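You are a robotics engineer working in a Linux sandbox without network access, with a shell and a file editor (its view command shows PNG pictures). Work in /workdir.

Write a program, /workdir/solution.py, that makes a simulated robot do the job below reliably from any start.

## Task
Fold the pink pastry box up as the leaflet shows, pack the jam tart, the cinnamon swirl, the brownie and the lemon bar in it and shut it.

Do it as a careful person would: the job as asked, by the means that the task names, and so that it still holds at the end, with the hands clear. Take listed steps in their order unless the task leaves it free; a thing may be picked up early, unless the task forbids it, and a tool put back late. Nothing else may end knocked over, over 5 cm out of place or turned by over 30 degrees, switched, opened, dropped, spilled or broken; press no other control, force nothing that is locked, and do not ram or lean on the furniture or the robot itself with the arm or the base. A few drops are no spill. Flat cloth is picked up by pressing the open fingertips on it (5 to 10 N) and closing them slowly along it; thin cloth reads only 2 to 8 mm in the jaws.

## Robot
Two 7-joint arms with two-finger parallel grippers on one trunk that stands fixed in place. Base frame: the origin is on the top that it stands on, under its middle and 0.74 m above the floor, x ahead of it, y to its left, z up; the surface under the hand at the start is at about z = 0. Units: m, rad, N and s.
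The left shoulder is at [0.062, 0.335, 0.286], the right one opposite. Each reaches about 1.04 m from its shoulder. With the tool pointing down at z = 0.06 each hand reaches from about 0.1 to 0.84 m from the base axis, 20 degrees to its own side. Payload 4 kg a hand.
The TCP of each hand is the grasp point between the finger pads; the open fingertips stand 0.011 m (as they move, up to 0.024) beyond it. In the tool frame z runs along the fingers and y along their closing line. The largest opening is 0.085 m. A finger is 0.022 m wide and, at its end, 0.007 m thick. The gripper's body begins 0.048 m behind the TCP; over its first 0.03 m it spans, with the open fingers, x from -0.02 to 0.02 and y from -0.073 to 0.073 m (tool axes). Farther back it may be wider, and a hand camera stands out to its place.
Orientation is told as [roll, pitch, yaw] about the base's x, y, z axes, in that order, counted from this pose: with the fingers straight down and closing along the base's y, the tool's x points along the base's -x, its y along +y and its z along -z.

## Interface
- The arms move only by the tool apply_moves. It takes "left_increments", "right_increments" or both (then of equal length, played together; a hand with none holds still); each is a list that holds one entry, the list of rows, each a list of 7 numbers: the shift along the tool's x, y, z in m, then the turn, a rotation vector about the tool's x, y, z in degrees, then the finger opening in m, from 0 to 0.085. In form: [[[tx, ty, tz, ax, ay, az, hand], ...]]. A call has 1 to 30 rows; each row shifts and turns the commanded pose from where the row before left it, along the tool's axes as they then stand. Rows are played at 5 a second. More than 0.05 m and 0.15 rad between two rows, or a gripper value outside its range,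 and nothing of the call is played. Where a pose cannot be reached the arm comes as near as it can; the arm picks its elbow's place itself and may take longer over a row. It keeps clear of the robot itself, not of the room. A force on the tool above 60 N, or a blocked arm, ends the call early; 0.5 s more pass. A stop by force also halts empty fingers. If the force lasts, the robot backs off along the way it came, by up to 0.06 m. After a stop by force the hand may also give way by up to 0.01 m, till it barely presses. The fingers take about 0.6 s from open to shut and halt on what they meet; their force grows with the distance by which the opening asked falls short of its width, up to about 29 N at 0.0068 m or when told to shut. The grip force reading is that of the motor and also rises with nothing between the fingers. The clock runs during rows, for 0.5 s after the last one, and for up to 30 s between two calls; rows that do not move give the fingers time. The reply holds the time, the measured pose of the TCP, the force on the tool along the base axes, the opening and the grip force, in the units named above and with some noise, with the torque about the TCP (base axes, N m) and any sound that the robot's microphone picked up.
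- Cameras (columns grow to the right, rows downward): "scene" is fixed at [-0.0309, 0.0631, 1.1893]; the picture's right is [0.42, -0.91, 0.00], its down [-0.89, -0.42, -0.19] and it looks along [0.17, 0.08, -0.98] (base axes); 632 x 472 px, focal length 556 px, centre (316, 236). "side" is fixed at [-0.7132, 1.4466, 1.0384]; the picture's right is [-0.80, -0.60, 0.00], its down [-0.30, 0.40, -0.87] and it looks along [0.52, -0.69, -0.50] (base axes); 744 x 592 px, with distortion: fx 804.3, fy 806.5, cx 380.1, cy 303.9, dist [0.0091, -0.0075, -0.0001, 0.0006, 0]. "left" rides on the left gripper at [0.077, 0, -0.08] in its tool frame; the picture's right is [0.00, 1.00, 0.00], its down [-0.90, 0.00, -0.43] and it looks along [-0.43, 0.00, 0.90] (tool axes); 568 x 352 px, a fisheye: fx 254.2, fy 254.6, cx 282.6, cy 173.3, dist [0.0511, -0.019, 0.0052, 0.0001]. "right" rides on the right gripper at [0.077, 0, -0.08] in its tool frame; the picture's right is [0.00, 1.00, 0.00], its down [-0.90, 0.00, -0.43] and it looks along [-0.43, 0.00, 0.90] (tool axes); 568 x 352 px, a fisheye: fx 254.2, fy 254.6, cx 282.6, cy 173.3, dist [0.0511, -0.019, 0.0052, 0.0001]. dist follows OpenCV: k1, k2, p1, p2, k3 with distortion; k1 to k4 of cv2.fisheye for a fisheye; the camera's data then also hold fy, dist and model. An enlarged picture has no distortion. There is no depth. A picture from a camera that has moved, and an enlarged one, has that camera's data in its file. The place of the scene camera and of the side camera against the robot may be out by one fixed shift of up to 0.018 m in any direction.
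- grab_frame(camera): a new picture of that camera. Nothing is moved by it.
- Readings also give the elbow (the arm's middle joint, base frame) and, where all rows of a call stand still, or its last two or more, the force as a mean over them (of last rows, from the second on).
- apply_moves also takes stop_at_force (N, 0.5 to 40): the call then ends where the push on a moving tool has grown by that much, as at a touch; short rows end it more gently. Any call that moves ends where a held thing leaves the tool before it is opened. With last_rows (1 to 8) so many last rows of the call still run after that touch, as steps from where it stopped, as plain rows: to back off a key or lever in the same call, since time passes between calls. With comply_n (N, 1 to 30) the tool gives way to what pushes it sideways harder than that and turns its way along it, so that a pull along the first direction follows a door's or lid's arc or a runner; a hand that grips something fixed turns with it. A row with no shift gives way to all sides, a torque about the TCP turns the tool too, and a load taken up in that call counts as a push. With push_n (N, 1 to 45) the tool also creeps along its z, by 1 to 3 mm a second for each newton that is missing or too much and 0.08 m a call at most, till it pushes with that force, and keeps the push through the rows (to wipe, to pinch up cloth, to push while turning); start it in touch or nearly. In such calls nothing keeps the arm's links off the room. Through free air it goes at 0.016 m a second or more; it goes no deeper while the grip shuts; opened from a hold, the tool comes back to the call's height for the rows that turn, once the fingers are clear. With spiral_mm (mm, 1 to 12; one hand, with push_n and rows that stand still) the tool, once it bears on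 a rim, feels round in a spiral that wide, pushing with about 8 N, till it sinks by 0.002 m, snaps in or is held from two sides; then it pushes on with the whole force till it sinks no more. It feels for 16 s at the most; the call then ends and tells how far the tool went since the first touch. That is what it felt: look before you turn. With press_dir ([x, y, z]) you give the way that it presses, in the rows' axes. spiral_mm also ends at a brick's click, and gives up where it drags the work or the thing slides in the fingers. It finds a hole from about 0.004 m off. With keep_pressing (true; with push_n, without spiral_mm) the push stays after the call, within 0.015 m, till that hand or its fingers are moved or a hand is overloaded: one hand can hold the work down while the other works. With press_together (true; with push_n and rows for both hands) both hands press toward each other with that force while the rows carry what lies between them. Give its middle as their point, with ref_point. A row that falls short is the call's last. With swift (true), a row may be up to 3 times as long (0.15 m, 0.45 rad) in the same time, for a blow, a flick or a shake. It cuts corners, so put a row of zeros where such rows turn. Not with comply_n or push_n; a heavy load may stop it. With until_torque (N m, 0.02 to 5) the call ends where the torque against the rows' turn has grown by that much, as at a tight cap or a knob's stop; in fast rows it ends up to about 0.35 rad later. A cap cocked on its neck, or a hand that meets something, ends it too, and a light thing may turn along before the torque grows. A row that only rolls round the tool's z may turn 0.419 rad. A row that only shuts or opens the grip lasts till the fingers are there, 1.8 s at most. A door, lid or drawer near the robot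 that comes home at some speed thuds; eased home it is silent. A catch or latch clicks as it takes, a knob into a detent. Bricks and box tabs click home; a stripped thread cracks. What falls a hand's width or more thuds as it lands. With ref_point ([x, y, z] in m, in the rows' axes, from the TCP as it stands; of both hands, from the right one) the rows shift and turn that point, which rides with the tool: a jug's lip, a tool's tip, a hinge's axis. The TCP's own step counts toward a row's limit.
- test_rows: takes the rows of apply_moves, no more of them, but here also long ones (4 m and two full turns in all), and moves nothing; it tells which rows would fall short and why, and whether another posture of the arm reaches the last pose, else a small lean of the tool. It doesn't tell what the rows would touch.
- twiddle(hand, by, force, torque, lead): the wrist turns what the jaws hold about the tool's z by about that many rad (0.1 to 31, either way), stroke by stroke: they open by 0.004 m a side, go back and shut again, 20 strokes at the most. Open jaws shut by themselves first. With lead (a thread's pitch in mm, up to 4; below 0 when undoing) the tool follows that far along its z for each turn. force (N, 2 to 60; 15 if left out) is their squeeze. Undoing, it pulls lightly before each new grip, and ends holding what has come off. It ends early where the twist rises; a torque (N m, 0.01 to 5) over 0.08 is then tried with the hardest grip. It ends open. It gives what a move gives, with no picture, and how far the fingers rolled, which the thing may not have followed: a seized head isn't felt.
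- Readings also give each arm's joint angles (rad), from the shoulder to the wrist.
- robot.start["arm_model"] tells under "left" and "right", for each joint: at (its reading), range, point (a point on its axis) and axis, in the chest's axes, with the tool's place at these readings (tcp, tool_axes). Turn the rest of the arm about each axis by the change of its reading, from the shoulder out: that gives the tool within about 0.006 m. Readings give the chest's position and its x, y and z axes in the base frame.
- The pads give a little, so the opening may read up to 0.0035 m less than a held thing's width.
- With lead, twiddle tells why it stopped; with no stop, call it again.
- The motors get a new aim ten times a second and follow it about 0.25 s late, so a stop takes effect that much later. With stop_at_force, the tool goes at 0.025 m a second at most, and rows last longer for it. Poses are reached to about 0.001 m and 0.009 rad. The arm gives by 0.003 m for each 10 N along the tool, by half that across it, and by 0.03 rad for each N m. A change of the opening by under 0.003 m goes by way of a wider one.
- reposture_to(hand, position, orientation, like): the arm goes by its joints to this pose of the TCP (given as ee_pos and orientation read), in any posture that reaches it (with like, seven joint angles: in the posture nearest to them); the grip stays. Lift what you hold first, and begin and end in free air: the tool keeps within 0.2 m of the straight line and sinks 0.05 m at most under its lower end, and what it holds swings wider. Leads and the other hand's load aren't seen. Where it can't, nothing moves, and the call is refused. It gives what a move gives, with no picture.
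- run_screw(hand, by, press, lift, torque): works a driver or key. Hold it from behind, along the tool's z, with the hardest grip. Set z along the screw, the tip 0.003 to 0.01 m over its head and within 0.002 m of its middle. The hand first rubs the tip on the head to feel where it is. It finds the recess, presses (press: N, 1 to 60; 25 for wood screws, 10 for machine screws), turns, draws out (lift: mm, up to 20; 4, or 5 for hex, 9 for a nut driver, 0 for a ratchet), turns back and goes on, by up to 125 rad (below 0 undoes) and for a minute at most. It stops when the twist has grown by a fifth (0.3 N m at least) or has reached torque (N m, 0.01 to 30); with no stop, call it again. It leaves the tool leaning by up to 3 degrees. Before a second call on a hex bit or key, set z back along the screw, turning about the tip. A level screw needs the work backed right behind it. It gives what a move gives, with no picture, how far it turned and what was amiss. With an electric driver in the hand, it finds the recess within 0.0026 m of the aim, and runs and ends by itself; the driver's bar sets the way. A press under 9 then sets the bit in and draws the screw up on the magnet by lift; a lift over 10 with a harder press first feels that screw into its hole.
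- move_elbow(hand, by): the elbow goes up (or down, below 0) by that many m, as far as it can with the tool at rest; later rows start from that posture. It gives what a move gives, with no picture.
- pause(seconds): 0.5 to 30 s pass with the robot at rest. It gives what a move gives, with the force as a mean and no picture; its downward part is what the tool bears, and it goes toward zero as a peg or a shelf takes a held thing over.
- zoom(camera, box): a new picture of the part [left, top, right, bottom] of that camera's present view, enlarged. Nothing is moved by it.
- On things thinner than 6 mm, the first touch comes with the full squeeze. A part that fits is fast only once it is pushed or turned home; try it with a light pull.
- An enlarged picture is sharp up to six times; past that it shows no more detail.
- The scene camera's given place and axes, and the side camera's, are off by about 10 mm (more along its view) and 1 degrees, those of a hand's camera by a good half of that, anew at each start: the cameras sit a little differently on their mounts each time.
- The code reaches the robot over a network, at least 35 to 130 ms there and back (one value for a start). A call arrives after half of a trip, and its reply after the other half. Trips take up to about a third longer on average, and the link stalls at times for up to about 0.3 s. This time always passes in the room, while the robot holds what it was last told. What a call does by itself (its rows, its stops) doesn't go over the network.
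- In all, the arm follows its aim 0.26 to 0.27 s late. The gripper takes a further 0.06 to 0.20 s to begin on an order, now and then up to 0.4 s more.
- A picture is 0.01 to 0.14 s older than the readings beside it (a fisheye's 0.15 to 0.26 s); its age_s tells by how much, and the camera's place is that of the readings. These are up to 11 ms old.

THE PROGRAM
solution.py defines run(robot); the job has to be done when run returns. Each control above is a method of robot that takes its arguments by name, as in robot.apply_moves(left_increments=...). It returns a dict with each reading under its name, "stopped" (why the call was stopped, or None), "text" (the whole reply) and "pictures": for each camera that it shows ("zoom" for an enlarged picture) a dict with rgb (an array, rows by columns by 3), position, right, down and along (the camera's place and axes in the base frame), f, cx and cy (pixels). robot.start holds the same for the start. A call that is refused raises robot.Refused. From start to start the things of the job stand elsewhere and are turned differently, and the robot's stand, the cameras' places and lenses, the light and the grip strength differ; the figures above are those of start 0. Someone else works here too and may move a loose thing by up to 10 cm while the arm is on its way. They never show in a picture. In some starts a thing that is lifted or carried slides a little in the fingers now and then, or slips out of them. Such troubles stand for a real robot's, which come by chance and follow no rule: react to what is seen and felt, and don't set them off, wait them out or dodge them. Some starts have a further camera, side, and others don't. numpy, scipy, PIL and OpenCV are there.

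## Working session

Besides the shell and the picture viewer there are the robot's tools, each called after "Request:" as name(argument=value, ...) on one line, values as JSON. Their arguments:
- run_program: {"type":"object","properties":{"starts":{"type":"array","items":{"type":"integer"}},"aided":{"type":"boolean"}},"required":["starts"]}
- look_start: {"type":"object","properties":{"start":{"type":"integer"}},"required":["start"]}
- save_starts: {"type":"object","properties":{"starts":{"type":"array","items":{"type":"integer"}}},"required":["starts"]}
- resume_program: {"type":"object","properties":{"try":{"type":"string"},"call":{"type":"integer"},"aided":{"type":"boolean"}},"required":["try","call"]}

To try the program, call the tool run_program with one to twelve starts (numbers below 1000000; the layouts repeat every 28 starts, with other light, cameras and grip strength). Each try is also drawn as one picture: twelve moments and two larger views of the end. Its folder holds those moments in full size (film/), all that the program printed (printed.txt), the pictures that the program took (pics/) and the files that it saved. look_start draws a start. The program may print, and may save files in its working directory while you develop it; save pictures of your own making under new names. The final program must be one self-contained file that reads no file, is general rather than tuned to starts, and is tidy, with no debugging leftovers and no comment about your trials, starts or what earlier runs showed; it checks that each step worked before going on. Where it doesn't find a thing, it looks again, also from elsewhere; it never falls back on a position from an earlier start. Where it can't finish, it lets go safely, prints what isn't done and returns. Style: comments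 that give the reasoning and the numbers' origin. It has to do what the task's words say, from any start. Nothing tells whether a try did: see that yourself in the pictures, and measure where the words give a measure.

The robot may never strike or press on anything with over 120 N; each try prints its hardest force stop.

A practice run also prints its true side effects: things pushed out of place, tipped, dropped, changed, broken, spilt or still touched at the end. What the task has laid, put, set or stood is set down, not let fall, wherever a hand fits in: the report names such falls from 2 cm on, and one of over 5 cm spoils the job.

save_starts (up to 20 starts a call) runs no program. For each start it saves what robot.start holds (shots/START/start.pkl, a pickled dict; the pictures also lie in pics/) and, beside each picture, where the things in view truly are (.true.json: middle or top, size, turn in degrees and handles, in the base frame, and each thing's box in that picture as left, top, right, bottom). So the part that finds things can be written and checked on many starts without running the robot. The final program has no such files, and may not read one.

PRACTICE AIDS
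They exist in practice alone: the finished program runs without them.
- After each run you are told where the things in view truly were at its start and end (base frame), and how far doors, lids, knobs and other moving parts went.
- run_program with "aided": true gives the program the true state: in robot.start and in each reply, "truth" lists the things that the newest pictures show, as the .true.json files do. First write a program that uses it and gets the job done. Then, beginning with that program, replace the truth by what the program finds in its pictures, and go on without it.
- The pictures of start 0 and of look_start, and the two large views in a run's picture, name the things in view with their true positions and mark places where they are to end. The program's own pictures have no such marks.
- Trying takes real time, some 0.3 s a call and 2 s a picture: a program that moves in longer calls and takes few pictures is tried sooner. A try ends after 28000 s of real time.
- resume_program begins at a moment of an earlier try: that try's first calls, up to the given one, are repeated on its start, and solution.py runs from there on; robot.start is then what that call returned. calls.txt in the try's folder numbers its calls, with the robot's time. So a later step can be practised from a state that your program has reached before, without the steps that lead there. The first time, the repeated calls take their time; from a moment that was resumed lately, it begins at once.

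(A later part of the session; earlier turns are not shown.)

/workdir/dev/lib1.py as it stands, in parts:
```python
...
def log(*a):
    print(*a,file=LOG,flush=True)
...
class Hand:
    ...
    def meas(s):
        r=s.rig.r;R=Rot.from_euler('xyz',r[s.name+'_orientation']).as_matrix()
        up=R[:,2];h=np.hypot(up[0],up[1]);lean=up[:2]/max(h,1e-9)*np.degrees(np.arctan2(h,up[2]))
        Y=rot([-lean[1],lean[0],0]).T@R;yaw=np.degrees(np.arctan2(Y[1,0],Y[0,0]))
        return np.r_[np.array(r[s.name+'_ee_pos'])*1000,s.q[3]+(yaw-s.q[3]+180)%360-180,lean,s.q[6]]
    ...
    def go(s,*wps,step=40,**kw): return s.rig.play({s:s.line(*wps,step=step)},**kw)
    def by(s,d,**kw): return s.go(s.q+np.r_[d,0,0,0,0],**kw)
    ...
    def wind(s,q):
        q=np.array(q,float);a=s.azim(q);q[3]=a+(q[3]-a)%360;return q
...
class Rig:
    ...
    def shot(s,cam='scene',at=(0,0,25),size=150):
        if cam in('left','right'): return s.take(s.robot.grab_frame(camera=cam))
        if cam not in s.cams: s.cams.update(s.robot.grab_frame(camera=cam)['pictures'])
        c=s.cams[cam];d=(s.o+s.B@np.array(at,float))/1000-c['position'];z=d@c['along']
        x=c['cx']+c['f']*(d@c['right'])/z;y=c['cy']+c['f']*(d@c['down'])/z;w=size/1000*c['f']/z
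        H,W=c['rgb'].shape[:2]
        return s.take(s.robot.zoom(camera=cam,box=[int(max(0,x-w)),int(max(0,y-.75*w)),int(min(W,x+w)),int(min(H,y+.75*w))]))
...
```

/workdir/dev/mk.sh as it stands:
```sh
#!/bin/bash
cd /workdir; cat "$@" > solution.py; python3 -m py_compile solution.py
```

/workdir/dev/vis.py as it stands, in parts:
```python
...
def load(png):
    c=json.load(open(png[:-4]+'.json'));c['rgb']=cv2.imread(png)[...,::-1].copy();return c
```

```bash
cd /workdir; cat dev/vis.py dev/mont.py; python3 - <<'E'
import json,glob,pickle
for s in (0,28,56,1008,1,29,4,32,60,6,34,1004,24):
    T={}
    for f in glob.glob(f'shots/{s}/pics/*.true.json'):
        for t in json.load(open(f))['things']: T[t['name']]=t
    st=pickle.load(open(f'shots/{s}/start.pkl','rb'))
    print(s,[(k[:8],T[k]['centre'][:2],T[k]['yaw']) for k in('pink pastry box','serving slate','pastry box leaflet') if k in T],st['left_ee_pos'],st['right_ee_pos'],list(st['pictures']))
print(st.keys()); print(st['arm_model']['left'])
E
```

```text
import numpy as np, cv2, json, pickle, glob
def project(c,P):
    d=np.asarray(P,float)-np.asarray(c['position'])
    x=d@np.asarray(c['right']);y=d@np.asarray(c['down']);z=d@np.asarray(c['along'])
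    k=c.get('dist')
    if c.get('model')=='fisheye':
        r=np.hypot(x,y)+1e-12;t=np.arctan2(r,z);t2=t*t
        s=t*(1+t2*(k[0]+t2*(k[1]+t2*(k[2]+t2*k[3]))))/r
        a,b=x*s,y*s; ok=t<1.1
    else:
        zz=np.maximum(z,1e-6);a,b=x/zz,y/zz;ok=z>0.01
        if k is not None:
            r2=a*a+b*b;g=1+r2*(k[0]+r2*(k[1]+r2*k[4]));ok&=r2<1.2
            a,b=a*g+2*k[2]*a*b+k[3]*(r2+2*a*a),b*g+k[2]*(r2+2*b*b)+2*k[3]*a*b
    return np.stack([c['cx']+c['f']*a,c['cy']+c.get('fy',c['f'])*b],-1),ok
def topdown(c,x0=-0.2,x1=0.8,y0=-0.9,y1=0.8,res=0.003,z=0.001):
    X,Y=np.meshgrid(np.arange(x1,x0,-res),np.arange(y1,y0,-res),indexing='ij')
    uv,ok=project(c,np.stack([X,Y,np.full_like(X,z)],-1))
    im=cv2.remap(c['rgb'],uv[...,0].astype('f4')-.5,uv[...,1].astype('f4')-.5,cv2.INTER_LINEAR)
    im[~ok]=0
    return im
def load(png):
    c=json.load(open(png[:-4]+'.json'));c['rgb']=cv2.imread(png)[...,::-1].copy();return c
import sys,cv2,numpy as np,glob,os
# usage: mont.py cols width files...
cols=int(sys.argv[1]);w=int(sys.argv[2]);fs=sys.argv[3:]
ims=[]
for f in fs:
    im=cv2.imread(f);im=cv2.resize(im,(w,int(im.shape[0]*w/im.shape[1])),interpolation=cv2.INTER_AREA)
    cv2.putText(im,os.path.basename(f)[:-4],(3,16),0,0.55,(0,255,255),2);ims.append(im)
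h=max(i.shape[0] for i in ims);rows=(len(ims)+cols-1)//cols
W=np.zeros((rows*h,cols*w,3),'u1')
for i,im in enumerate(ims): W[i//cols*h:i//cols*h+im.shape[0],i%cols*w:i%cols*w+w]=im
cv2.imwrite('/tmp/v.png',W)
0 [('pink pas', [0.113, 0.145], -83.0), ('serving ', [0.259, -0.195], -94.0)] [0.5414, 0.0471, 0.3039] [0.4193, -0.412, 0.2905] ['scene', 'right', 'left', 'side']
28 [('pink pas', [0.113, 0.145], -83.0), ('serving ', [0.259, -0.195], -94.0)] [0.3761, -0.0037, 0.2675] [0.4332, -0.392, 0.3399] ['scene', 'right', 'left', 'side']
56 [('pink pas', [0.113, 0.145], -83.0), ('serving ', [0.259, -0.195], -94.0)] [0.3764, 0.0005, 0.2394] [0.4847, -0.4552, 0.3023] ['scene', 'right', 'left', 'side']
1008 [('pink pas', [0.113, 0.145], -83.0), ('serving ', [0.259, -0.195], -94.0)] [0.5432, 0.0148, 0.3082] [0.3942, -0.3744, 0.2969] ['scene', 'right', 'left', 'side']
1 [('pink pas', [0.118, -0.16], 34.0), ('serving ', [0.216, -0.604], 172.0), ('pastry b', [0.506, 0.181], -87.0)] [0.3743, -0.0386, 0.2498] [0.0617, -0.6766, 0.3418] ['scene', 'right', 'left', 'side']
29 [('pink pas', [0.118, -0.16], 34.0), ('serving ', [0.216, -0.604], 172.0), ('pastry b', [0.506, 0.181], -87.0)] [0.5367, -0.0855, 0.3147] [0.0667, -0.8048, 0.2758] ['scene', 'right', 'left', 'side']
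4 [('pink pas', [0.197, 0.054], -91.0), ('serving ', [0.275, -0.254], -68.0)] [0.3723, -0.0551, 0.2647] [0.4398, -0.5782, 0.3047] ['scene', 'right', 'left', 'side']
32 [('pink pas', [0.197, 0.054], -91.0), ('serving ', [0.275, -0.255], -68.0)] [0.4524, -0.0809, 0.2893] [0.4133, -0.6287, 0.3248] ['scene', 'right', 'left', 'side']
60 [('pink pas', [0.197, 0.054], -91.0)] [0.5434, -0.0155, 0.3359] [0.4248, -0.6208, 0.2629] ['scene', 'right', 'left', 'side']
6 [('pink pas', [0.214, -0.008], -92.0), ('serving ', [0.29, -0.251], 130.0)] [0.3732, -0.0499, 0.258] [0.453, -0.601, 0.2515] ['scene', 'right', 'left', 'side']
34 [('pink pas', [0.214, -0.008], -92.0), ('serving ', [0.29, -0.251], 130.0)] [0.5381, -0.0759, 0.3194] [0.3951, -0.487, 0.3196] ['scene', 'right', 'left', 'side']
1004 [('pink pas', [0.306, -0.23], -84.0), ('serving ', [0.167, -0.574], 118.0)] [0.3733, -0.047, 0.2362] [0.0618, -0.6764, 0.3198] ['scene', 'right', 'left', 'side']
24 [('pink pas', [0.306, -0.23], -84.0), ('serving ', [0.167, -0.574], 118.0), ('pastry b', [0.359, 0.295], -89.0)] [0.3761, -0.006, 0.2449] [0.0615, -0.6758, 0.3233] ['scene', 'right', 'left', 'side']
dict_keys(['stopped', 'text', 'clock', 'left_ee_pos', 'left_orientation', 'left_force', 'left_ft_torque', 'left_gripper_width', 'left_gripper_force', 'left_joint angles', 'left_elbow', 'right_ee_pos', 'right_orientation', 'right_force', 'right_ft_torque', 'right_gripper_width', 'right_gripper_force', 'right_joint angles', 'right_elbow', 'chest position', 'chest axes', 'pictures', 'arm_model'])
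{'at': [0.91159, 0.41294, 0.14469, 1.5406, -0.06248, 1.19241, 2.38621], 'range': [[-3.05433, 3.05433], [-2.19911, 2.19911], [-3.05433, 3.05433], [0.03491, 2.53073], [-3.05433, 3.05433], [-2.04204, 2.04204], [-3.05433, 3.05433]], 'point': [[0.06, 0.33, -0.1283], [0.0642, 0.3333, 0.0], [0.121, 0.2705, 0.1927], [0.1683, 0.1992, 0.385], [0.3048, 0.0618, 0.3077], [0.3763, -0.0058, 0.2685], [0.3761, -0.0059, 0.1011]], 'axis': [[0.0, 0.0, -1.0], [0.7904, 0.6126, 0.0], [0.2459, -0.3173, 0.9159], [0.7012, 0.7106, 0.0579], [0.6763, -0.6373, -0.3694], [0.6858, 0.7278, -0.0001], [-0.0001, 0.0, -1.0]], 'slides': [False, False, False, False, False, False, False], 'tcp': [0.3761, -0.0059, -0.041], 'tool_axes': [[-1.0, 0.0004, 0.0001], [0.0004, 1.0, 0.0], [-0.0001, 0.0, -1.0]]}
```

```bash
cd /workdir; python3 - <<'E'
import cv2,numpy as np,pickle
ims=[]
for s in (0,28,56,1008,1,29,3,6,9,11,12,15,17,21,25,26):
    st=pickle.load(open(f'shots/{s}/start.pkl','rb'))
    im=cv2.resize(st['pictures']['scene']['rgb'][...,::-1],(480,360),interpolation=cv2.INTER_AREA)
    cv2.putText(im,str(s),(3,20),0,0.7,(0,255,255),2);ims.append(im)
cv2.imwrite('/tmp/v.png',np.vstack([np.hstack(ims[i:i+4]) for i in range(0,16,4)]))
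E
```

```text
(no output)
```

View /tmp/v.png

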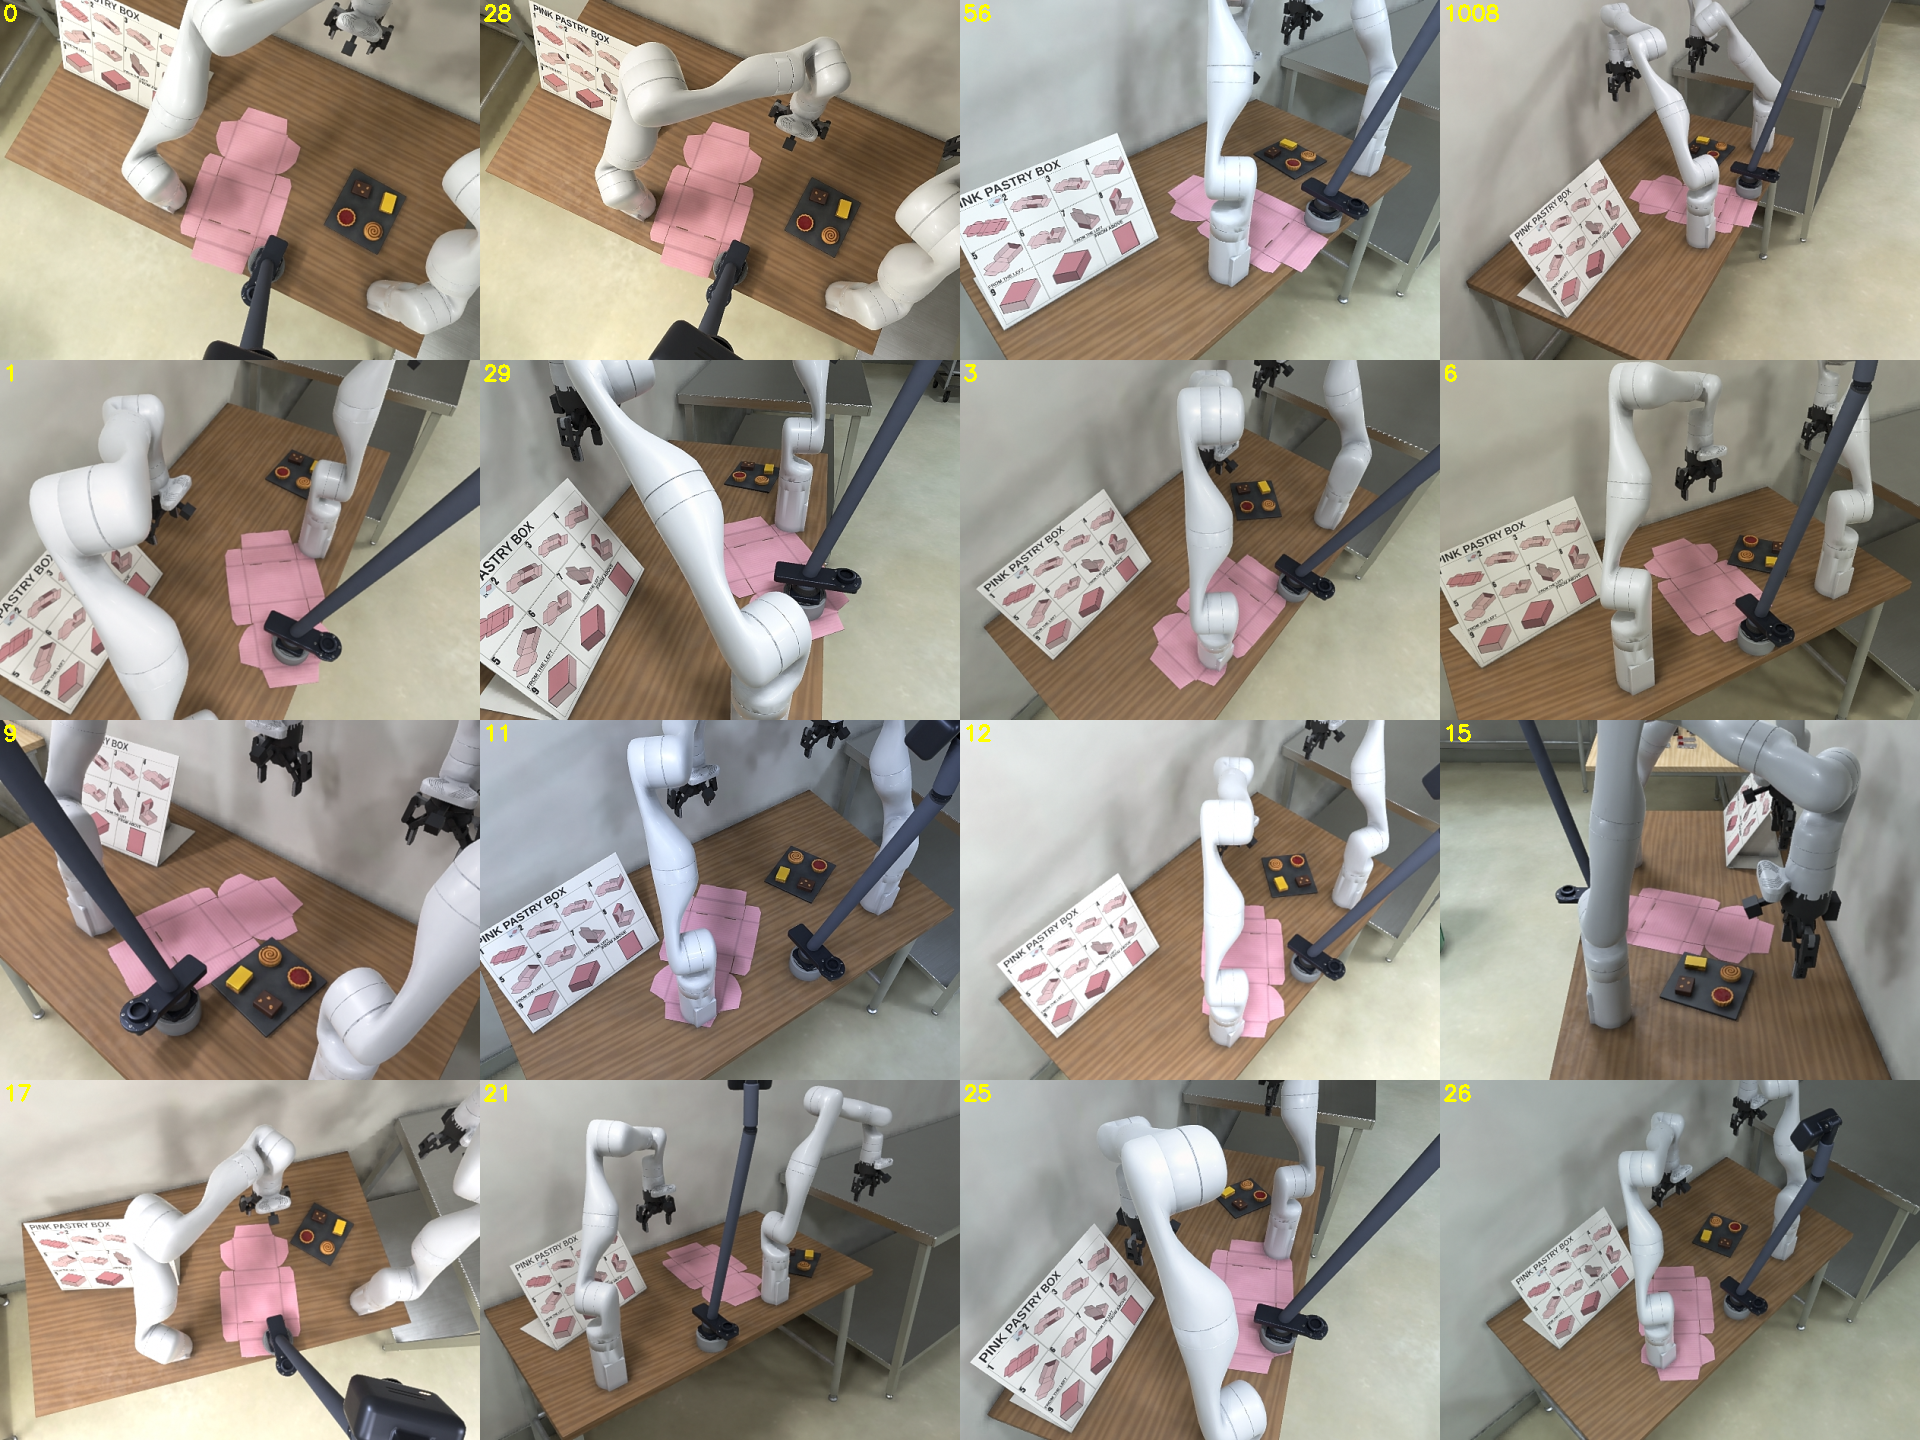

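```bash
cd /workdir; cat dev/e5.py dev/e6.py dev/e7.py dev/e8.py dev/e9.py | cut -c1-260; for d in runs/01[6-9]* runs/02[0-2]*; do echo $d $(grep -c . $d/log.txt) $(grep ^frame $d/log.txt | tr -d '\n' | cut -c1-200); done
```

```text
def side(r,sg,H,W,dwell):
    f=180 if sg>0 else 0
    r.play({H:H.route(r.Q((-sg*55,15,8),f+180)),W:W.route(r.Q((sg*142,0,5),f,LE))})
    r.hold(H)
    r.lift_edge(W,f+180,54)
    T=lambda u,z:W.near(r.Q((sg*u,0,z),f,LE))
    W.sync();W.go(T(140,45),T(140,8),step=15);r.say(W,'rel',LE)
    W.go(T(128,8),T(112,24),T(80,28),T(45,26),step=8);r.say(W,'fold',LE)
    if dwell: r.take(r.robot.pause(seconds=dwell))
    W.go(T(110,28),step=15);r.say(W,'rel',LE)
    r.up(H,W)
def run(robot):
    r=Rig(robot);r.frame();L,R=r.L,r.R
    r.play({L:L.route(r.Q((0,0,6),90))});L.by([0,0,-20],step=2,stop_at_force=3)
    for k in range(3):
        d=np.array([295,30,0])-r.o
        if np.linalg.norm(d)<8: break
        L.by(d*1.3,step=10,push=[0,0,-8]);r.frame()
    r.up(L);L.go(L.q+[0,200,0,0,0,0,0])
    side(r,1,L,R,10)
    side(r,-1,R,L,0)
    r.shot('scene');r.shot('side')
    # look at the right gripper with the left camera
    L.go(L.wind([300,200,250,-90,0,0,85]))
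    R.go(R.wind([330,-20,80,180,0,0,0]));r.shot('left');r.take(robot.zoom(camera='left',box=[180,130,390,330]))
    R.go(R.wind([330,-100,200,180,0,0,0]))
def ear(r,sg,fb,W,top=145,dwell=10,rad=38,z=12):
    # sg: +1 right; fb: -1 front, +1 back
    hinge=np.array([sg*81,fb*64.5])
    def P(a,off=0):
        a=np.radians(a);d=np.array([-sg*np.sin(a),fb*np.cos(a)]);n=np.array([-sg*np.cos(a),-fb*np.sin(a)])
        p=hinge+d*rad-n*(1+off)
        return r.Q((*p,z),np.degrees(np.arctan2(n[1],n[0])),LE)
    mid=W.wind(P(top/2))[3]
    def U(q):
        q[3]=mid+(q[3]-mid+180)%360-180;return q
    a=U(P(0,22));b=a.copy();b[2]=max(110,W.q[2])
    W.go(np.r_[W.q[:2],b[2],W.q[3:]],b,a)
    for a0,a1 in((0,60),(60,110),(110,top)):
        r.play({W:[U(P(t)) for t in np.linspace(a0,a1,8)]});r.say(W,'ear',LE)
    r.take(r.robot.pause(seconds=dwell));r.say(W,'dwell',LE)
    r.play({W:[U(P(t)) for t in np.linspace(top,55,13)]});r.say(W,'rel',LE)
    r.up(W)
def run(robot):
    r=Rig(robot);r.frame();L,R=r.L,r.R
    log(r.ang(),L.q,R.q)
    sg=-1;H=R;W=L;f=0
    r.hold(H) if H.q[2]<40 else (H.go(H.near(r.Q((55,15,8),180))),r.hold(H))
    T=lambda u,z:W.near(r.Q((sg*u,0,z),f,LE))
    W.go(T(115,26));W.go(T(80,28),T(54,26),step=8);r.say(W,'fold',LE)
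    r.take(r.robot.pause(seconds=20))
    W.go(T(110,28),step=15);r.say(W,'rel',LE)
    r.up(H,W)
    r.play({L:L.route(r.Q((-35,50,8),-45)),R:R.route(r.Q((120,-100,100),180))});r.hold(L)
    ear(r,1,-1,R,145,10)
    r.up(L)
    r.play({R:R.route(r.Q((35,50,8),225)),L:L.route(r.Q((-120,-100,100),0))});r.hold(R)
    ear(r,-1,-1,L,155,10)
    r.up(R)
    r.play({R:R.route(r.Q((200,50,150),180)),L:L.route(r.Q((-200,-50,150),0))})
    r.shot('scene');r.shot('side')
def run(robot):
    r=Rig(robot);r.frame();L,R=r.L,r.R
    log(r.ang(),L.q,R.q)
    carry(r,L,-1,320,110,-105)
    H,W=L,R
    r.play({H:H.route(r.Q((0,48,8),-90,lean=(0,12)))});r.play({W:W.route(r.Q((0,-188,5),90,LE))})
    r.hold(H)
    r.lift_edge(W,-90,55)
    T=lambda v,z:W.near(r.Q((0,v,z),90,LE))
    W.sync();W.go(T(-186,45),step=15);W.sync();W.go(T(-186,5),step=15);r.say(W,'rel',LE)
    for v,z in[(-170,6),(-155,30),(-135,52),(-110,66),(-85,74),(-60,78),(-45,75)]:
        W.go(T(v,z),step=8);r.say(W,'up',LE)
    r.take(robot.pause(seconds=10));r.shot('side')
    W.go(T(-80,78),T(-125,78),step=12);r.say(W,'rel',LE)
    r.up(W)
    r.shot('side')
def run(robot):
    r=Rig(robot);r.frame();L,R=r.L,r.R
    log(r.ang(),L.q,R.q)
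    H,W=L,R
    H.still(3,push=[0,0,-15],keep_pressing=True)
    def S(vi,vo,z):
        g=vi-vo;return W.wind(r.Q((0,(vi+vo)/2,z),180,(0,0,depth(g)),g=g))
    q=S(-135,-195,110);W.go(q);W.sync();W.go(S(-135,-195,65))
    for p in [(-92,-152,76),(-52,-112,77),(-36,-100,68),(-34,-98,52),(-34,-98,44),(-34,-70,44),(-36,-69,28),(-42,-69,16),(-54,-69,14),(-60,-68,14),(-64,-64,14)]:
        W.go(S(*p),step=6,stop_at_force=25);r.say(W,f'{p}',(0,0,depth(W.q[6])));log(r.r['right_gripper_width'],r.r['right_gripper_force'])
    r.shot('side')
    W.grip(40);r.say(W,'open');r.up(W);r.up(H)
    r.play({R:R.route(r.Q((200,0,150),180)),L:L.route(r.Q((-150,120,150),-90))})
    r.shot('side');r.shot('scene');r.say(W,'end')
def run(robot):
    r=Rig(robot);r.frame();L,R=r.L,r.R
    log(r.ang(),L.q,R.q)
    r.up(L);park(r,L)
    r.play({R:R.route(r.Q((35,-38,8),90))});r.hold(R)
    r.play({L:L.route(r.Q((-130,100,110),0))})
    ear(r,-1,1,L,148,10,z=25,lean=0);r.up(R);park(r,R)
    flap(r,L,R,(77.6,200),0,45.4,(-55,200),150);park(r,L)
    flap(r,R,L,(-77.6,200),180,45.4,(52,150),150);park(r,R)
    flap(r,R,L,(0,248),90,46,(0,135),165,hlean=14)
    park(r,L);park(r,R)
    r.shot('side',(0,100,25),220);r.shot('scene',(0,100,25),220);r.say(R,'end')
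runs/016_start4 14 frame [293. 30. 0.] -89.0
runs/017_start4 17 frame [296. 31. 0.] -89.0
runs/018_start4 19 frame [296. 31. 0.] -89.0frame [319. 110. 0.] -105.0
runs/019_start4 26 frame [321. 108. 0.] -105.0
runs/020_start4 23 frame [321. 108. 0.] -105.0frame [241. 70. 0.] -95.0
runs/021_start4 1 frame [197. 54. 0.] -91.0
runs/022_start4 33 frame [239. 70. 0.] -95.0
```

```bash
cd /workdir; python3 - <<'E'
import json,glob,pickle,os
D={}
for d in glob.glob('shots/*'):
    s=int(os.path.basename(d));T=D.setdefault(s%28,{})
    for f in glob.glob(f'{d}/pics/*.true.json'):
        for t in json.load(open(f))['things']: T[t['name']]=t
names=set()
for s in range(28):
    T=D[s];names|=set(T)
    st=pickle.load(open(f'shots/{s}/start.pkl','rb'))
    f=lambda k:'%5d %5d %5d'%(T[k]['centre'][0]*1000,T[k]['centre'][1]*1000,T[k]['yaw']) if k in T else ' '*17
    print('%2d'%s,f('pink pastry box'),'|',f('serving slate'),'|',f('pastry box leaflet'),T.get('pastry box leaflet',{}).get('size'),'|',[int(v*1000) for v in st['left_ee_pos']+st['right_ee_pos']],st['left_orientation'][2],st['right_orientation'][2],'side' in st['pictures'])
print([n for n in names if 'pink' not in n])
print({(k,tuple(T[k]['size'])) for T in D.values() for k in T if 'size' in T[k] and 'leaf' not in k})
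E
```

```text
 0   113   145   -83 |   259  -195   -94 |                   None | [541, 47, 303, 419, -412, 290] 0.0 0.0 True
 1   118  -160    34 |   216  -604   172 |   506   181   -87 [0.42, 0.193, 0.265] | [374, -38, 249, 61, -676, 341] 0.0 0.0 True
 2   302  -317   -97 |   214  -646   -85 |   472   173   -88 [0.42, 0.193, 0.265] | [374, -35, 238, 64, -801, 268] 0.0 0.0 True
 3   120   170    -2 |   318  -234  -134 |                   None | [375, -21, 237, 497, -494, 273] 0.0 0.0 True
 4   197    54   -91 |   275  -254   -68 |                   None | [372, -55, 264, 439, -578, 304] 0.0 0.0 True
 5   150    88   -96 |   271  -340   -82 |                   None | [543, -3, 322, 452, -552, 320] 0.0 0.0 True
 6   214    -8   -92 |   290  -251   130 |                   None | [373, -49, 258, 453, -601, 251] 0.0 0.0 True
 7   222   170  -122 |   323  -217  -105 |                   None | [448, 102, 270, 458, -361, 300] 0.0 0.0 True
 8   385   121  -154 |                   |                   None | [455, 59, 249, 469, -273, 306] 0.0 -0.002 True
 9   163   117  -107 |   178  -104    82 |                   None | [450, 90, 290, 475, -263, 272] 0.0 0.0 True
10   136   159  -127 |   130  -163    88 |                   None | [374, 31, 278, 401, -366, 291] -0.001 0.0 True
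11   246   163    44 |   280  -211    24 |                   None | [451, 86, 304, 458, -382, 309] 0.0 0.0 True
12   195    81    40 |   269  -279    50 |                   None | [373, -40, 249, 449, -626, 267] 0.0 0.0 True
13   289    40   -66 |                   |                   None | [376, -9, 231, 406, -619, 261] 0.0 0.0 True
14   289    87   -66 |   194  -168    79 |                   None | [542, 27, 318, 377, -390, 316] 0.0 0.0 True
15   195    16  -108 |   289  -244    68 |                   None | [453, -77, 324, 402, -481, 316] 0.0 0.0 True
16   190   -99  -123 |   244  -562  -123 |   484   184   -83 [0.42, 0.193, 0.265] | [542, -27, 319, 208, -781, 289] 0.0 0.0 True
17   140    27   -99 |   334  -264  -135 |                   None | [374, -35, 262, 392, -552, 341] 0.0 0.0 True
18   267   128   -64 |   148  -151  -167 |                   None | [542, 23, 285, 430, -331, 284] 0.0 -0.002 True
19   284     4   -78 |   337  -242   -75 |                   None | [542, -22, 292, 488, -572, 258] 0.0 0.0 True
20   266   205  -134 |                   |                   None | [430, 161, 270, 419, -189, 324] 0.0 -0.002 True
21   393  -261    87 |   179  -568  -149 |   425   236   -73 [0.42, 0.193, 0.265] | [373, -46, 260, 64, -800, 266] 0.0 0.0 True
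22   167   165  -108 |                   |                   None | [540, 60, 310, 489, -440, 316] 0.0 0.0 True
23   216   207  -114 |   196  -122   136 |                   None | [428, 168, 342, 421, -183, 269] 0.0 0.0 True
24   306  -230   -84 |   167  -574   118 |   359   295   -89 [0.42, 0.193, 0.265] | [376, -6, 244, 61, -675, 323] 0.0 0.0 True
25   116  -166    10 |   234  -561   -42 |   498   184   -96 [0.42, 0.193, 0.265] | [376, -8, 240, 205, -781, 265] 0.0 0.0 True
26   168   150    47 |   283  -225    18 |   440   361   -83 [0.42, 0.193, 0.265] | [375, -26, 279, 437, -505, 299] 0.0 0.0 True
27   170   166  -131 |    57  -160    82 |                   None | [374, -33, 233, 400, -594, 307] 0.0 0.0 True
['jam tart', 'serving slate', 'brownie', 'pastry box leaflet', 'cinnamon swirl', 'lemon bar']
{('pink pastry box inside', (0.136, 0.101)), ('lemon bar', (0.054, 0.034, 0.018)), ('pink pastry box', (0.162, 0.134, 0.002)), ('brownie', (0.05, 0.04, 0.018)), ('cinnamon swirl', (0.05, 0.05, 0.018)), ('jam tart', (0.051, 0.051, 0.018)), ('serving slate', (0.17, 0.19, 0.008))}
```

```bash
cd /workdir; cat > dev/s1.py <<'E'
import pickle
def run(robot):
    t0=time.time()
    r=Rig(robot);L,R=r.L,r.R;out=[]
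    def view(h,*q):
        h.go(h.wind([*q,0,0,0]),step=50)
        rec={k:v for k,v in r.r.items() if k not in('pictures','text','truth')}
        r.shot(h.name);out.append((h.name,h.q.copy(),rec,r.last['pictures'][h.name],r.last.get('truth')))
        log(h.name,h.q,h.meas(),np.degrees(rec[h.name+'_joint angles']),np.array(rec[h.name+'_elbow'])*1000,r.r['clock'],time.time()-t0)
    for h in(R,L):
        if h.q[2]<300: h.by([0,0,300-h.q[2]])
    R.go(R.wind([280,-330,380,70,0,0,0]),step=50)
    view(L,260,110,380,10)
    view(R,280,-330,380,70)
    view(R,400,-230,380,180)
    view(R,280,-420,380,290)
    view(L,400,100,380,180)
    view(L,300,150,380,270)
    pickle.dump((out,r.things),open('data.pkl','wb'))
E
dev/mk.sh dev/lib1.py dev/s1.py
```

```text
(no output)
```

Request:
run_program(starts=[0,1,2,3], aided=true)

```text
start 0: the program ran to its end; ended at 22 s after 14 calls; force stops 0; side effects: none; picture: runs/033_start0/film.png
truly, at the start (base frame, m): pink pastry box middle [0.113, 0.145, 0.001], turned -83.0 degrees; jam tart middle [0.214, -0.149, 0.017], turned -94.0 degrees; pink pastry box inside top [0.114, 0.145, 0.002], turned -83.0 degrees; cinnamon swirl middle [0.212, -0.233, 0.017], turned -54.0 degrees; brownie middle [0.308, -0.158, 0.017], turned -86.0 degrees; lemon bar middle [0.303, -0.241, 0.017], turned -174.0 degrees; pink pastry box lid flap middle [0.382, 0.177, 0.001], turned to -0.0 degrees (shut 90.0, open 0.0); pink pastry box right lid wing middle [0.312, 0.07, 0.001], turned to 0.0 degrees (shut 90.0, open 0.0); serving slate middle [0.259, -0.195, 0.004], turned -94.0 degrees; pink pastry box lid middle [0.297, 0.167, 0.001], turned to -0.0 degrees (shut 90.0, open 0.0); pink pastry box right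 back ear middle [0.219, 0.049, 0.001], turned to 0.0 degrees (shut 90.0, open 0.0)
truly, at the end (base frame, m): pink pastry box middle [0.113, 0.145, 0.001], turned -83.0 degrees; jam tart middle [0.214, -0.149, 0.017], turned -94.0 degrees; pink pastry box inside top [0.114, 0.145, 0.002], turned -83.0 degrees; cinnamon swirl middle [0.212, -0.233, 0.017], turned -54.0 degrees; brownie middle [0.308, -0.158, 0.017], turned -86.0 degrees; lemon bar middle [0.303, -0.241, 0.017], turned -174.0 degrees; pink pastry box lid middle [0.297, 0.167, 0.001], turned to -0.0 degrees (shut 90.0, open 0.0); pink pastry box right lid wing middle [0.312, 0.07, 0.001], turned to 0.0 degrees (shut 90.0, open 0.0); pink pastry box lid flap middle [0.382, 0.177, 0.001], turned to -0.0 degrees (shut 90.0, open 0.0); pink pastry box back wall middle [0.207, 0.156, 0.001], turned to -0.0 degrees (shut 90.0, open 0.0); pink pastry box left lid wing middle [0.288, 0.265, 0.001], turned to 0.0 degrees (shut 90.0, open 0.0); pink pastry box right back ear middle [0.219, 0.049, 0.001], turned to 0.0 degrees (shut 90.0, open 0.0); pink pastry box left back ear middle [0.193, 0.263, 0.001], turned to 0.0 degrees (shut 90.0, open 0.0); pink pastry box right side middle [0.126, 0.038, 0.001], turned to -0.0 degrees (shut 90.0, open 0.0); serving slate middle [0.259, -0.195, 0.004], turned -94.0 degrees; pink pastry box left side middle [0.1, 0.252, 0.001], turned to -0.0 degrees (shut 90.0, open 0.0)
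truly, parts that move: pink pastry box lid flap turns from 90 (shut) to 0 (open) degrees: -0 at the start, -0 to -0 on the way, -0 at the end; pink pastry box right lid wing turns from 90 (shut) to 0 (open) degrees: 0 at the start, 0 to 0 on the way, 0 at the end; pink pastry box lid turns from 90 (shut) to 0 (open) degrees: -0 at the start, -0 to -0 on the way, -0 at the end; pink pastry box right back ear turns from 90 (shut) to 0 (open) degrees: 0 at the start, 0 to 0 on the way, 0 at the end; pink pastry box back wall turns from 90 (shut) to 0 (open) degrees: -0 at the start, -0 to -0 on the way, -0 at the end; pink pastry box right side turns from 90 (shut) to 0 (open) degrees: -0 at the start, -0 to -0 on the way, -0 at the end; pink pastry box left lid wing turns from 90 (shut) to 0 (open) degrees: 0 at the start, 0 to 0 on the way, 0 at the end; pink pastry box left back ear turns from 90 (shut) to 0 (open) degrees: 0 at the start, 0 to 0 on the way, 0 at the end

start 1: the program ran to its end; ended at 24 s after 14 calls; force stops 0; side effects: none; picture: runs/033_start1/film.png
truly, at the start (base frame, m): pink pastry box middle [0.118, -0.16, 0.001], turned 34.0 degrees; jam tart middle [0.264, -0.563, 0.017], turned 172.0 degrees; pink pastry box inside top [0.117, -0.159, 0.002], turned 34.0 degrees; cinnamon swirl middle [0.18, -0.555, 0.017], turned -148.0 degrees; brownie middle [0.248, -0.656, 0.017], turned 180.0 degrees; lemon bar middle [0.166, -0.646, 0.017], turned 92.0 degrees; pastry box leaflet middle [0.506, 0.181, 0.133], turned -87.0 degrees; pink pastry box right side middle [0.208, -0.1, 0.001], turned to -0.0 degrees (shut 90.0, open 0.0); pink pastry box right front ear middle [0.26, -0.179, 0.001], turned to -0.0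 degrees (shut 90.0, open 0.0); pink pastry box right back ear middle [0.156, -0.023, 0.001], turned to 0.0 degrees (shut 90.0, open 0.0); serving slate middle [0.216, -0.604, 0.004], turned 172.0 degrees; pink pastry box front wall middle [0.17, -0.239, 0.001], turned to -0.0 degrees (shut 90.0, open 0.0); pink pastry box right lid wing middle [0.096, 0.051, 0.001], turned to 0.0 degrees (shut 90.0, open 0.0); pink pastry box wall top middle [0.186, -0.263, 0.001], turned to -0.0 degrees (shut 90.0, open 0.0); pink pastry box inner wall middle [0.202, -0.287, 0.001], turned to -0.0 degrees (shut 90.0, open 0.0); pink pastry box back wall middle [0.066, -0.082, 0.001], turned to -0.0 degrees (shut 90.0, open 0.0)
truly, at the end (base frame, m): pink pastry box middle [0.118, -0.16, 0.001], turned 34.0 degrees; jam tart middle [0.264, -0.563, 0.017], turned 172.0 degrees; pink pastry box inside top [0.117, -0.159, 0.002], turned 34.0 degrees; cinnamon swirl middle [0.18, -0.555, 0.017], turned -148.0 degrees; brownie middle [0.248, -0.656, 0.017], turned 180.0 degrees; lemon bar middle [0.166, -0.646, 0.017], turned 92.0 degrees; pastry box leaflet middle [0.506, 0.181, 0.133], turned -87.0 degrees; pink pastry box inner wall middle [0.202, -0.287, 0.001], turned to -0.0 degrees (shut 90.0, open 0.0); pink pastry box wall top middle [0.186, -0.263, 0.001], turned to -0.0 degrees (shut 90.0, open 0.0); serving slate middle [0.216, -0.604, 0.004], turned 172.0 degrees; pink pastry box front wall middle [0.17, -0.239, 0.001], turned to -0.0 degrees (shut 90.0, open 0.0); pink pastry box right back ear middle [0.156, -0.023, 0.001], turned to 0.0 degrees (shut 90.0, open 0.0); pink pastry box right lid wing middle [0.096, 0.051, 0.001], turned to 0.0 degrees (shut 90.0, open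 0.0); pink pastry box left front ear middle [0.08, -0.298, 0.001], turned to -0.0 degrees (shut 90.0, open 0.0); pink pastry box right front ear middle [0.26, -0.179, 0.001], turned to -0.0 degrees (shut 90.0, open 0.0)
truly, parts that move: pink pastry box right side turns from 90 (shut) to 0 (open) degrees: -0 at the start, -0 to -0 on the way, -0 at the end; pink pastry box right front ear turns from 90 (shut) to 0 (open) degrees: -0 at the start, -0 to -0 on the way, -0 at the end; pink pastry box right back ear turns from 90 (shut) to 0 (open) degrees: 0 at the start, 0 to 0 on the way, 0 at the end; pink pastry box front wall turns from 90 (shut) to 0 (open) degrees: -0 at the start, -0 to -0 on the way, -0 at the end; pink pastry box right lid wing turns from 90 (shut) to 0 (open) degrees: 0 at the start, 0 to 0 on the way, 0 at the end; pink pastry box wall top turns from 90 (shut) to 0 (open) degrees: -0 at the start, -0 to -0 on the way, -0 at the end; pink pastry box inner wall turns from 90 (shut) to 0 (open) degrees: -0 at the start, -0 to -0 on the way, -0 at the end; pink pastry box back wall turns from 90 (shut) to 0 (open) degrees: -0 at the start, -0 to -0 on the way, -0 at the end

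start 2: the program ran to its end; ended at 23 s after 15 calls; force stops 0; side effects: none; picture: runs/033_start2/film.png
truly, at the start (base frame, m): pink pastry box middle [0.302, -0.317, 0.001], turned -97.0 degrees; jam tart middle [0.162, -0.609, 0.017], turned -85.0 degrees; pink pastry box inside top [0.303, -0.317, 0.002], turned -97.0 degrees; cinnamon swirl middle [0.174, -0.692, 0.017], turned -45.0 degrees; brownie middle [0.256, -0.602, 0.017], turned -77.0 degrees; lemon bar middle [0.266, -0.684, 0.017], turned -165.0 degrees; pastry box leaflet middle [0.472, 0.173, 0.133], turned -88.0 degrees; pink pastry box left side middle [0.314, -0.21, 0.001], turned to -0.0 degrees (shut 90.0, open 0.0); pink pastry box left back ear middle [0.407, -0.221, 0.001], turned to 0.0 degrees (shut 90.0, open 0.0); pink pastry box left front ear middle [0.221, -0.199, 0.001], turned to -0.0 degrees (shut 90.0, open 0.0); pink pastry box left lid wing middle [0.5, -0.242, 0.001], turned to 0.0 degrees (shut 90.0, open 0.0); serving slate middle [0.214, -0.646, 0.004], turned -85.0 degrees; pink pastry box back wall middle [0.395, -0.328, 0.001], turned to -0.0 degrees (shut 90.0, open 0.0); pink pastry box front wall middle [0.208, -0.306, 0.001], turned to -0.0 degrees (shut 90.0, open 0.0); pink pastry box lid middle [0.485, -0.339, 0.001], turned to 0.0 degrees (shut 90.0, open 0.0); pink pastry box wall top middle [0.179, -0.303, 0.001], turned to -0.0 degrees (shut 90.0, open 0.0)
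truly, at the end (base frame, m): pink pastry box middle [0.302, -0.317, 0.001], turned -97.0 degrees; jam tart middle [0.162, -0.609, 0.017], turned -85.0 degrees; pink pastry box inside top [0.303, -0.317, 0.002], turned -97.0 degrees; cinnamon swirl middle [0.174, -0.692, 0.017], turned -45.0 degrees; brownie middle [0.256, -0.602, 0.017], turned -77.0 degrees; lemon bar middle [0.266, -0.684, 0.017], turned -165.0 degrees; pastry box leaflet middle [0.472, 0.173, 0.133], turned -88.0 degrees; pink pastry box right side middle [0.289, -0.424, 0.001], turned to -0.0 degrees (shut 90.0, open 0.0); pink pastry box right front ear middle [0.196, -0.413, 0.001], turned to -0.0 degrees (shut 90.0, open 0.0); pink pastry box right back ear middle [0.382, -0.435, 0.001], turned to 0.0 degrees (shut 90.0, open 0.0); pink pastry box front wall middle [0.208, -0.306, 0.001], turned to -0.0 degrees (shut 90.0, open 0.0); pink pastry box back wall middle [0.395, -0.328, 0.001], turned to -0.0 degrees (shut 90.0, open 0.0); pink pastry box wall top middle [0.179, -0.303, 0.001], turned to -0.0 degrees (shut 90.0, open 0.0); pink pastry box inner wall middle [0.15, -0.299, 0.001], turned to -0.0 degrees (shut 90.0, open 0.0); pink pastry box right lid wing middle [0.477, -0.437, 0.001], turned to 0.0 degrees (shut 90.0, open 0.0); pink pastry box left side middle [0.314, -0.21, 0.001], turned to -0.0 degrees (shut 90.0, open 0.0)
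truly, parts that move: pink pastry box left side turns from 90 (shut) to 0 (open) degrees: -0 at the start, -0 to -0 on the way, -0 at the end; pink pastry box left back ear turns from 90 (shut) to 0 (open) degrees: 0 at the start, 0 to 0 on the way, 0 at the end; pink pastry box left front ear turns from 90 (shut) to 0 (open) degrees: -0 at the start, -0 to -0 on the way, -0 at the end; pink pastry box left lid wing turns from 90 (shut) to 0 (open) degrees: 0 at the start, 0 to 0 on the way, 0 at the end; pink pastry box back wall turns from 90 (shut) to 0 (open) degrees: -0 at the start, -0 to -0 on the way, -0 at the end; pink pastry box front wall turns from 90 (shut) to 0 (open) degrees: -0 at the start, -0 to -0 on the way, -0 at the end; pink pastry box lid turns from 90 (shut) to 0 (open) degrees: 0 at the start, 0 to 0 on the way, 0 at the end; pink pastry box wall top turns from 90 (shut) to 0 (open) degrees: -0 at the start, -0 to -0 on the way, -0 at the end

start 3: the program ran to its end; ended at 22 s after 15 calls; force stops 0; side effects: none; picture: runs/033_start3/film.png
truly, at the start (base frame, m): pink pastry box middle [0.12, 0.17, 0.001], turned -2.0 degrees; jam tart middle [0.312, -0.17, 0.017], turned -134.0 degrees; pink pastry box inside top [0.12, 0.171, 0.002], turned -2.0 degrees; cinnamon swirl middle [0.257, -0.234, 0.017], turned -94.0 degrees; brownie middle [0.378, -0.237, 0.017], turned -126.0 degrees; lemon bar middle [0.322, -0.298, 0.017], turned 146.0 degrees; pink pastry box right front ear middle [0.225, 0.073, 0.001], turned to -0.0 degrees (shut 90.0, open 0.0); serving slate middle [0.318, -0.234, 0.004], turned -134.0 degrees; pink pastry box right side middle [0.228, 0.167, 0.001], turned to -0.0 degrees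 (shut 90.0, open 0.0); pink pastry box inner wall middle [0.115, 0.017, 0.001], turned to -0.0 degrees (shut 90.0, open 0.0); pink pastry box wall top middle [0.116, 0.046, 0.001], turned to -0.0 degrees (shut 90.0, open 0.0); pink pastry box front wall middle [0.117, 0.076, 0.001], turned to -0.0 degrees (shut 90.0, open 0.0); pink pastry box right back ear middle [0.23, 0.26, 0.001], turned to 0.0 degrees (shut 90.0, open 0.0); pink pastry box left front ear middle [0.009, 0.079, 0.001], turned to -0.0 degrees (shut 90.0, open 0.0); pink pastry box back wall middle [0.123, 0.264, 0.001], turned to -0.0 degrees (shut 90.0, open 0.0)
truly, at the end (base frame, m): pink pastry box middle [0.12, 0.17, 0.001], turned -2.0 degrees; jam tart middle [0.312, -0.17, 0.017], turned -134.0 degrees; pink pastry box inside top [0.12, 0.171, 0.002], turned -2.0 degrees; cinnamon swirl middle [0.257, -0.234, 0.017], turned -94.0 degrees; brownie middle [0.378, -0.237, 0.017], turned -126.0 degrees; lemon bar middle [0.322, -0.298, 0.017], turned 146.0 degrees; pink pastry box right side middle [0.228, 0.167, 0.001], turned to -0.0 degrees (shut 90.0, open 0.0); pink pastry box right front ear middle [0.225, 0.073, 0.001], turned to -0.0 degrees (shut 90.0, open 0.0); pink pastry box right back ear middle [0.23, 0.26, 0.001], turned to 0.0 degrees (shut 90.0, open 0.0); serving slate middle [0.318, -0.234, 0.004], turned -134.0 degrees; pink pastry box front wall middle [0.117, 0.076, 0.001], turned to -0.0 degrees (shut 90.0, open 0.0); pink pastry box back wall middle [0.123, 0.264, 0.001], turned to -0.0 degrees (shut 90.0, open 0.0); pink pastry box wall top middle [0.116, 0.046, 0.001], turned to -0.0 degrees (shut 90.0, open 0.0); pink pastry box right lid wing middle [0.223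, 0.355, 0.001], turned to 0.0 degrees (shut 90.0, open 0.0); pink pastry box inner wall middle [0.115, 0.017, 0.001], turned to -0.0 degrees (shut 90.0, open 0.0)
truly, parts that move: pink pastry box right front ear turns from 90 (shut) to 0 (open) degrees: -0 at the start, -0 to -0 on the way, -0 at the end; pink pastry box right side turns from 90 (shut) to 0 (open) degrees: -0 at the start, -0 to -0 on the way, -0 at the end; pink pastry box inner wall turns from 90 (shut) to 0 (open) degrees: -0 at the start, -0 to -0 on the way, -0 at the end; pink pastry box wall top turns from 90 (shut) to 0 (open) degrees: -0 at the start, -0 to -0 on the way, -0 at the end; pink pastry box front wall turns from 90 (shut) to 0 (open) degrees: -0 at the start, -0 to -0 on the way, -0 at the end; pink pastry box right back ear turns from 90 (shut) to 0 (open) degrees: 0 at the start, 0 to 0 on the way, 0 at the end; pink pastry box left front ear turns from 90 (shut) to 0 (open) degrees: -0 at the start, -0 to -0 on the way, -0 at the end; pink pastry box back wall turns from 90 (shut) to 0 (open) degrees: -0 at the start, -0 to -0 on the way, -0 at the end
```

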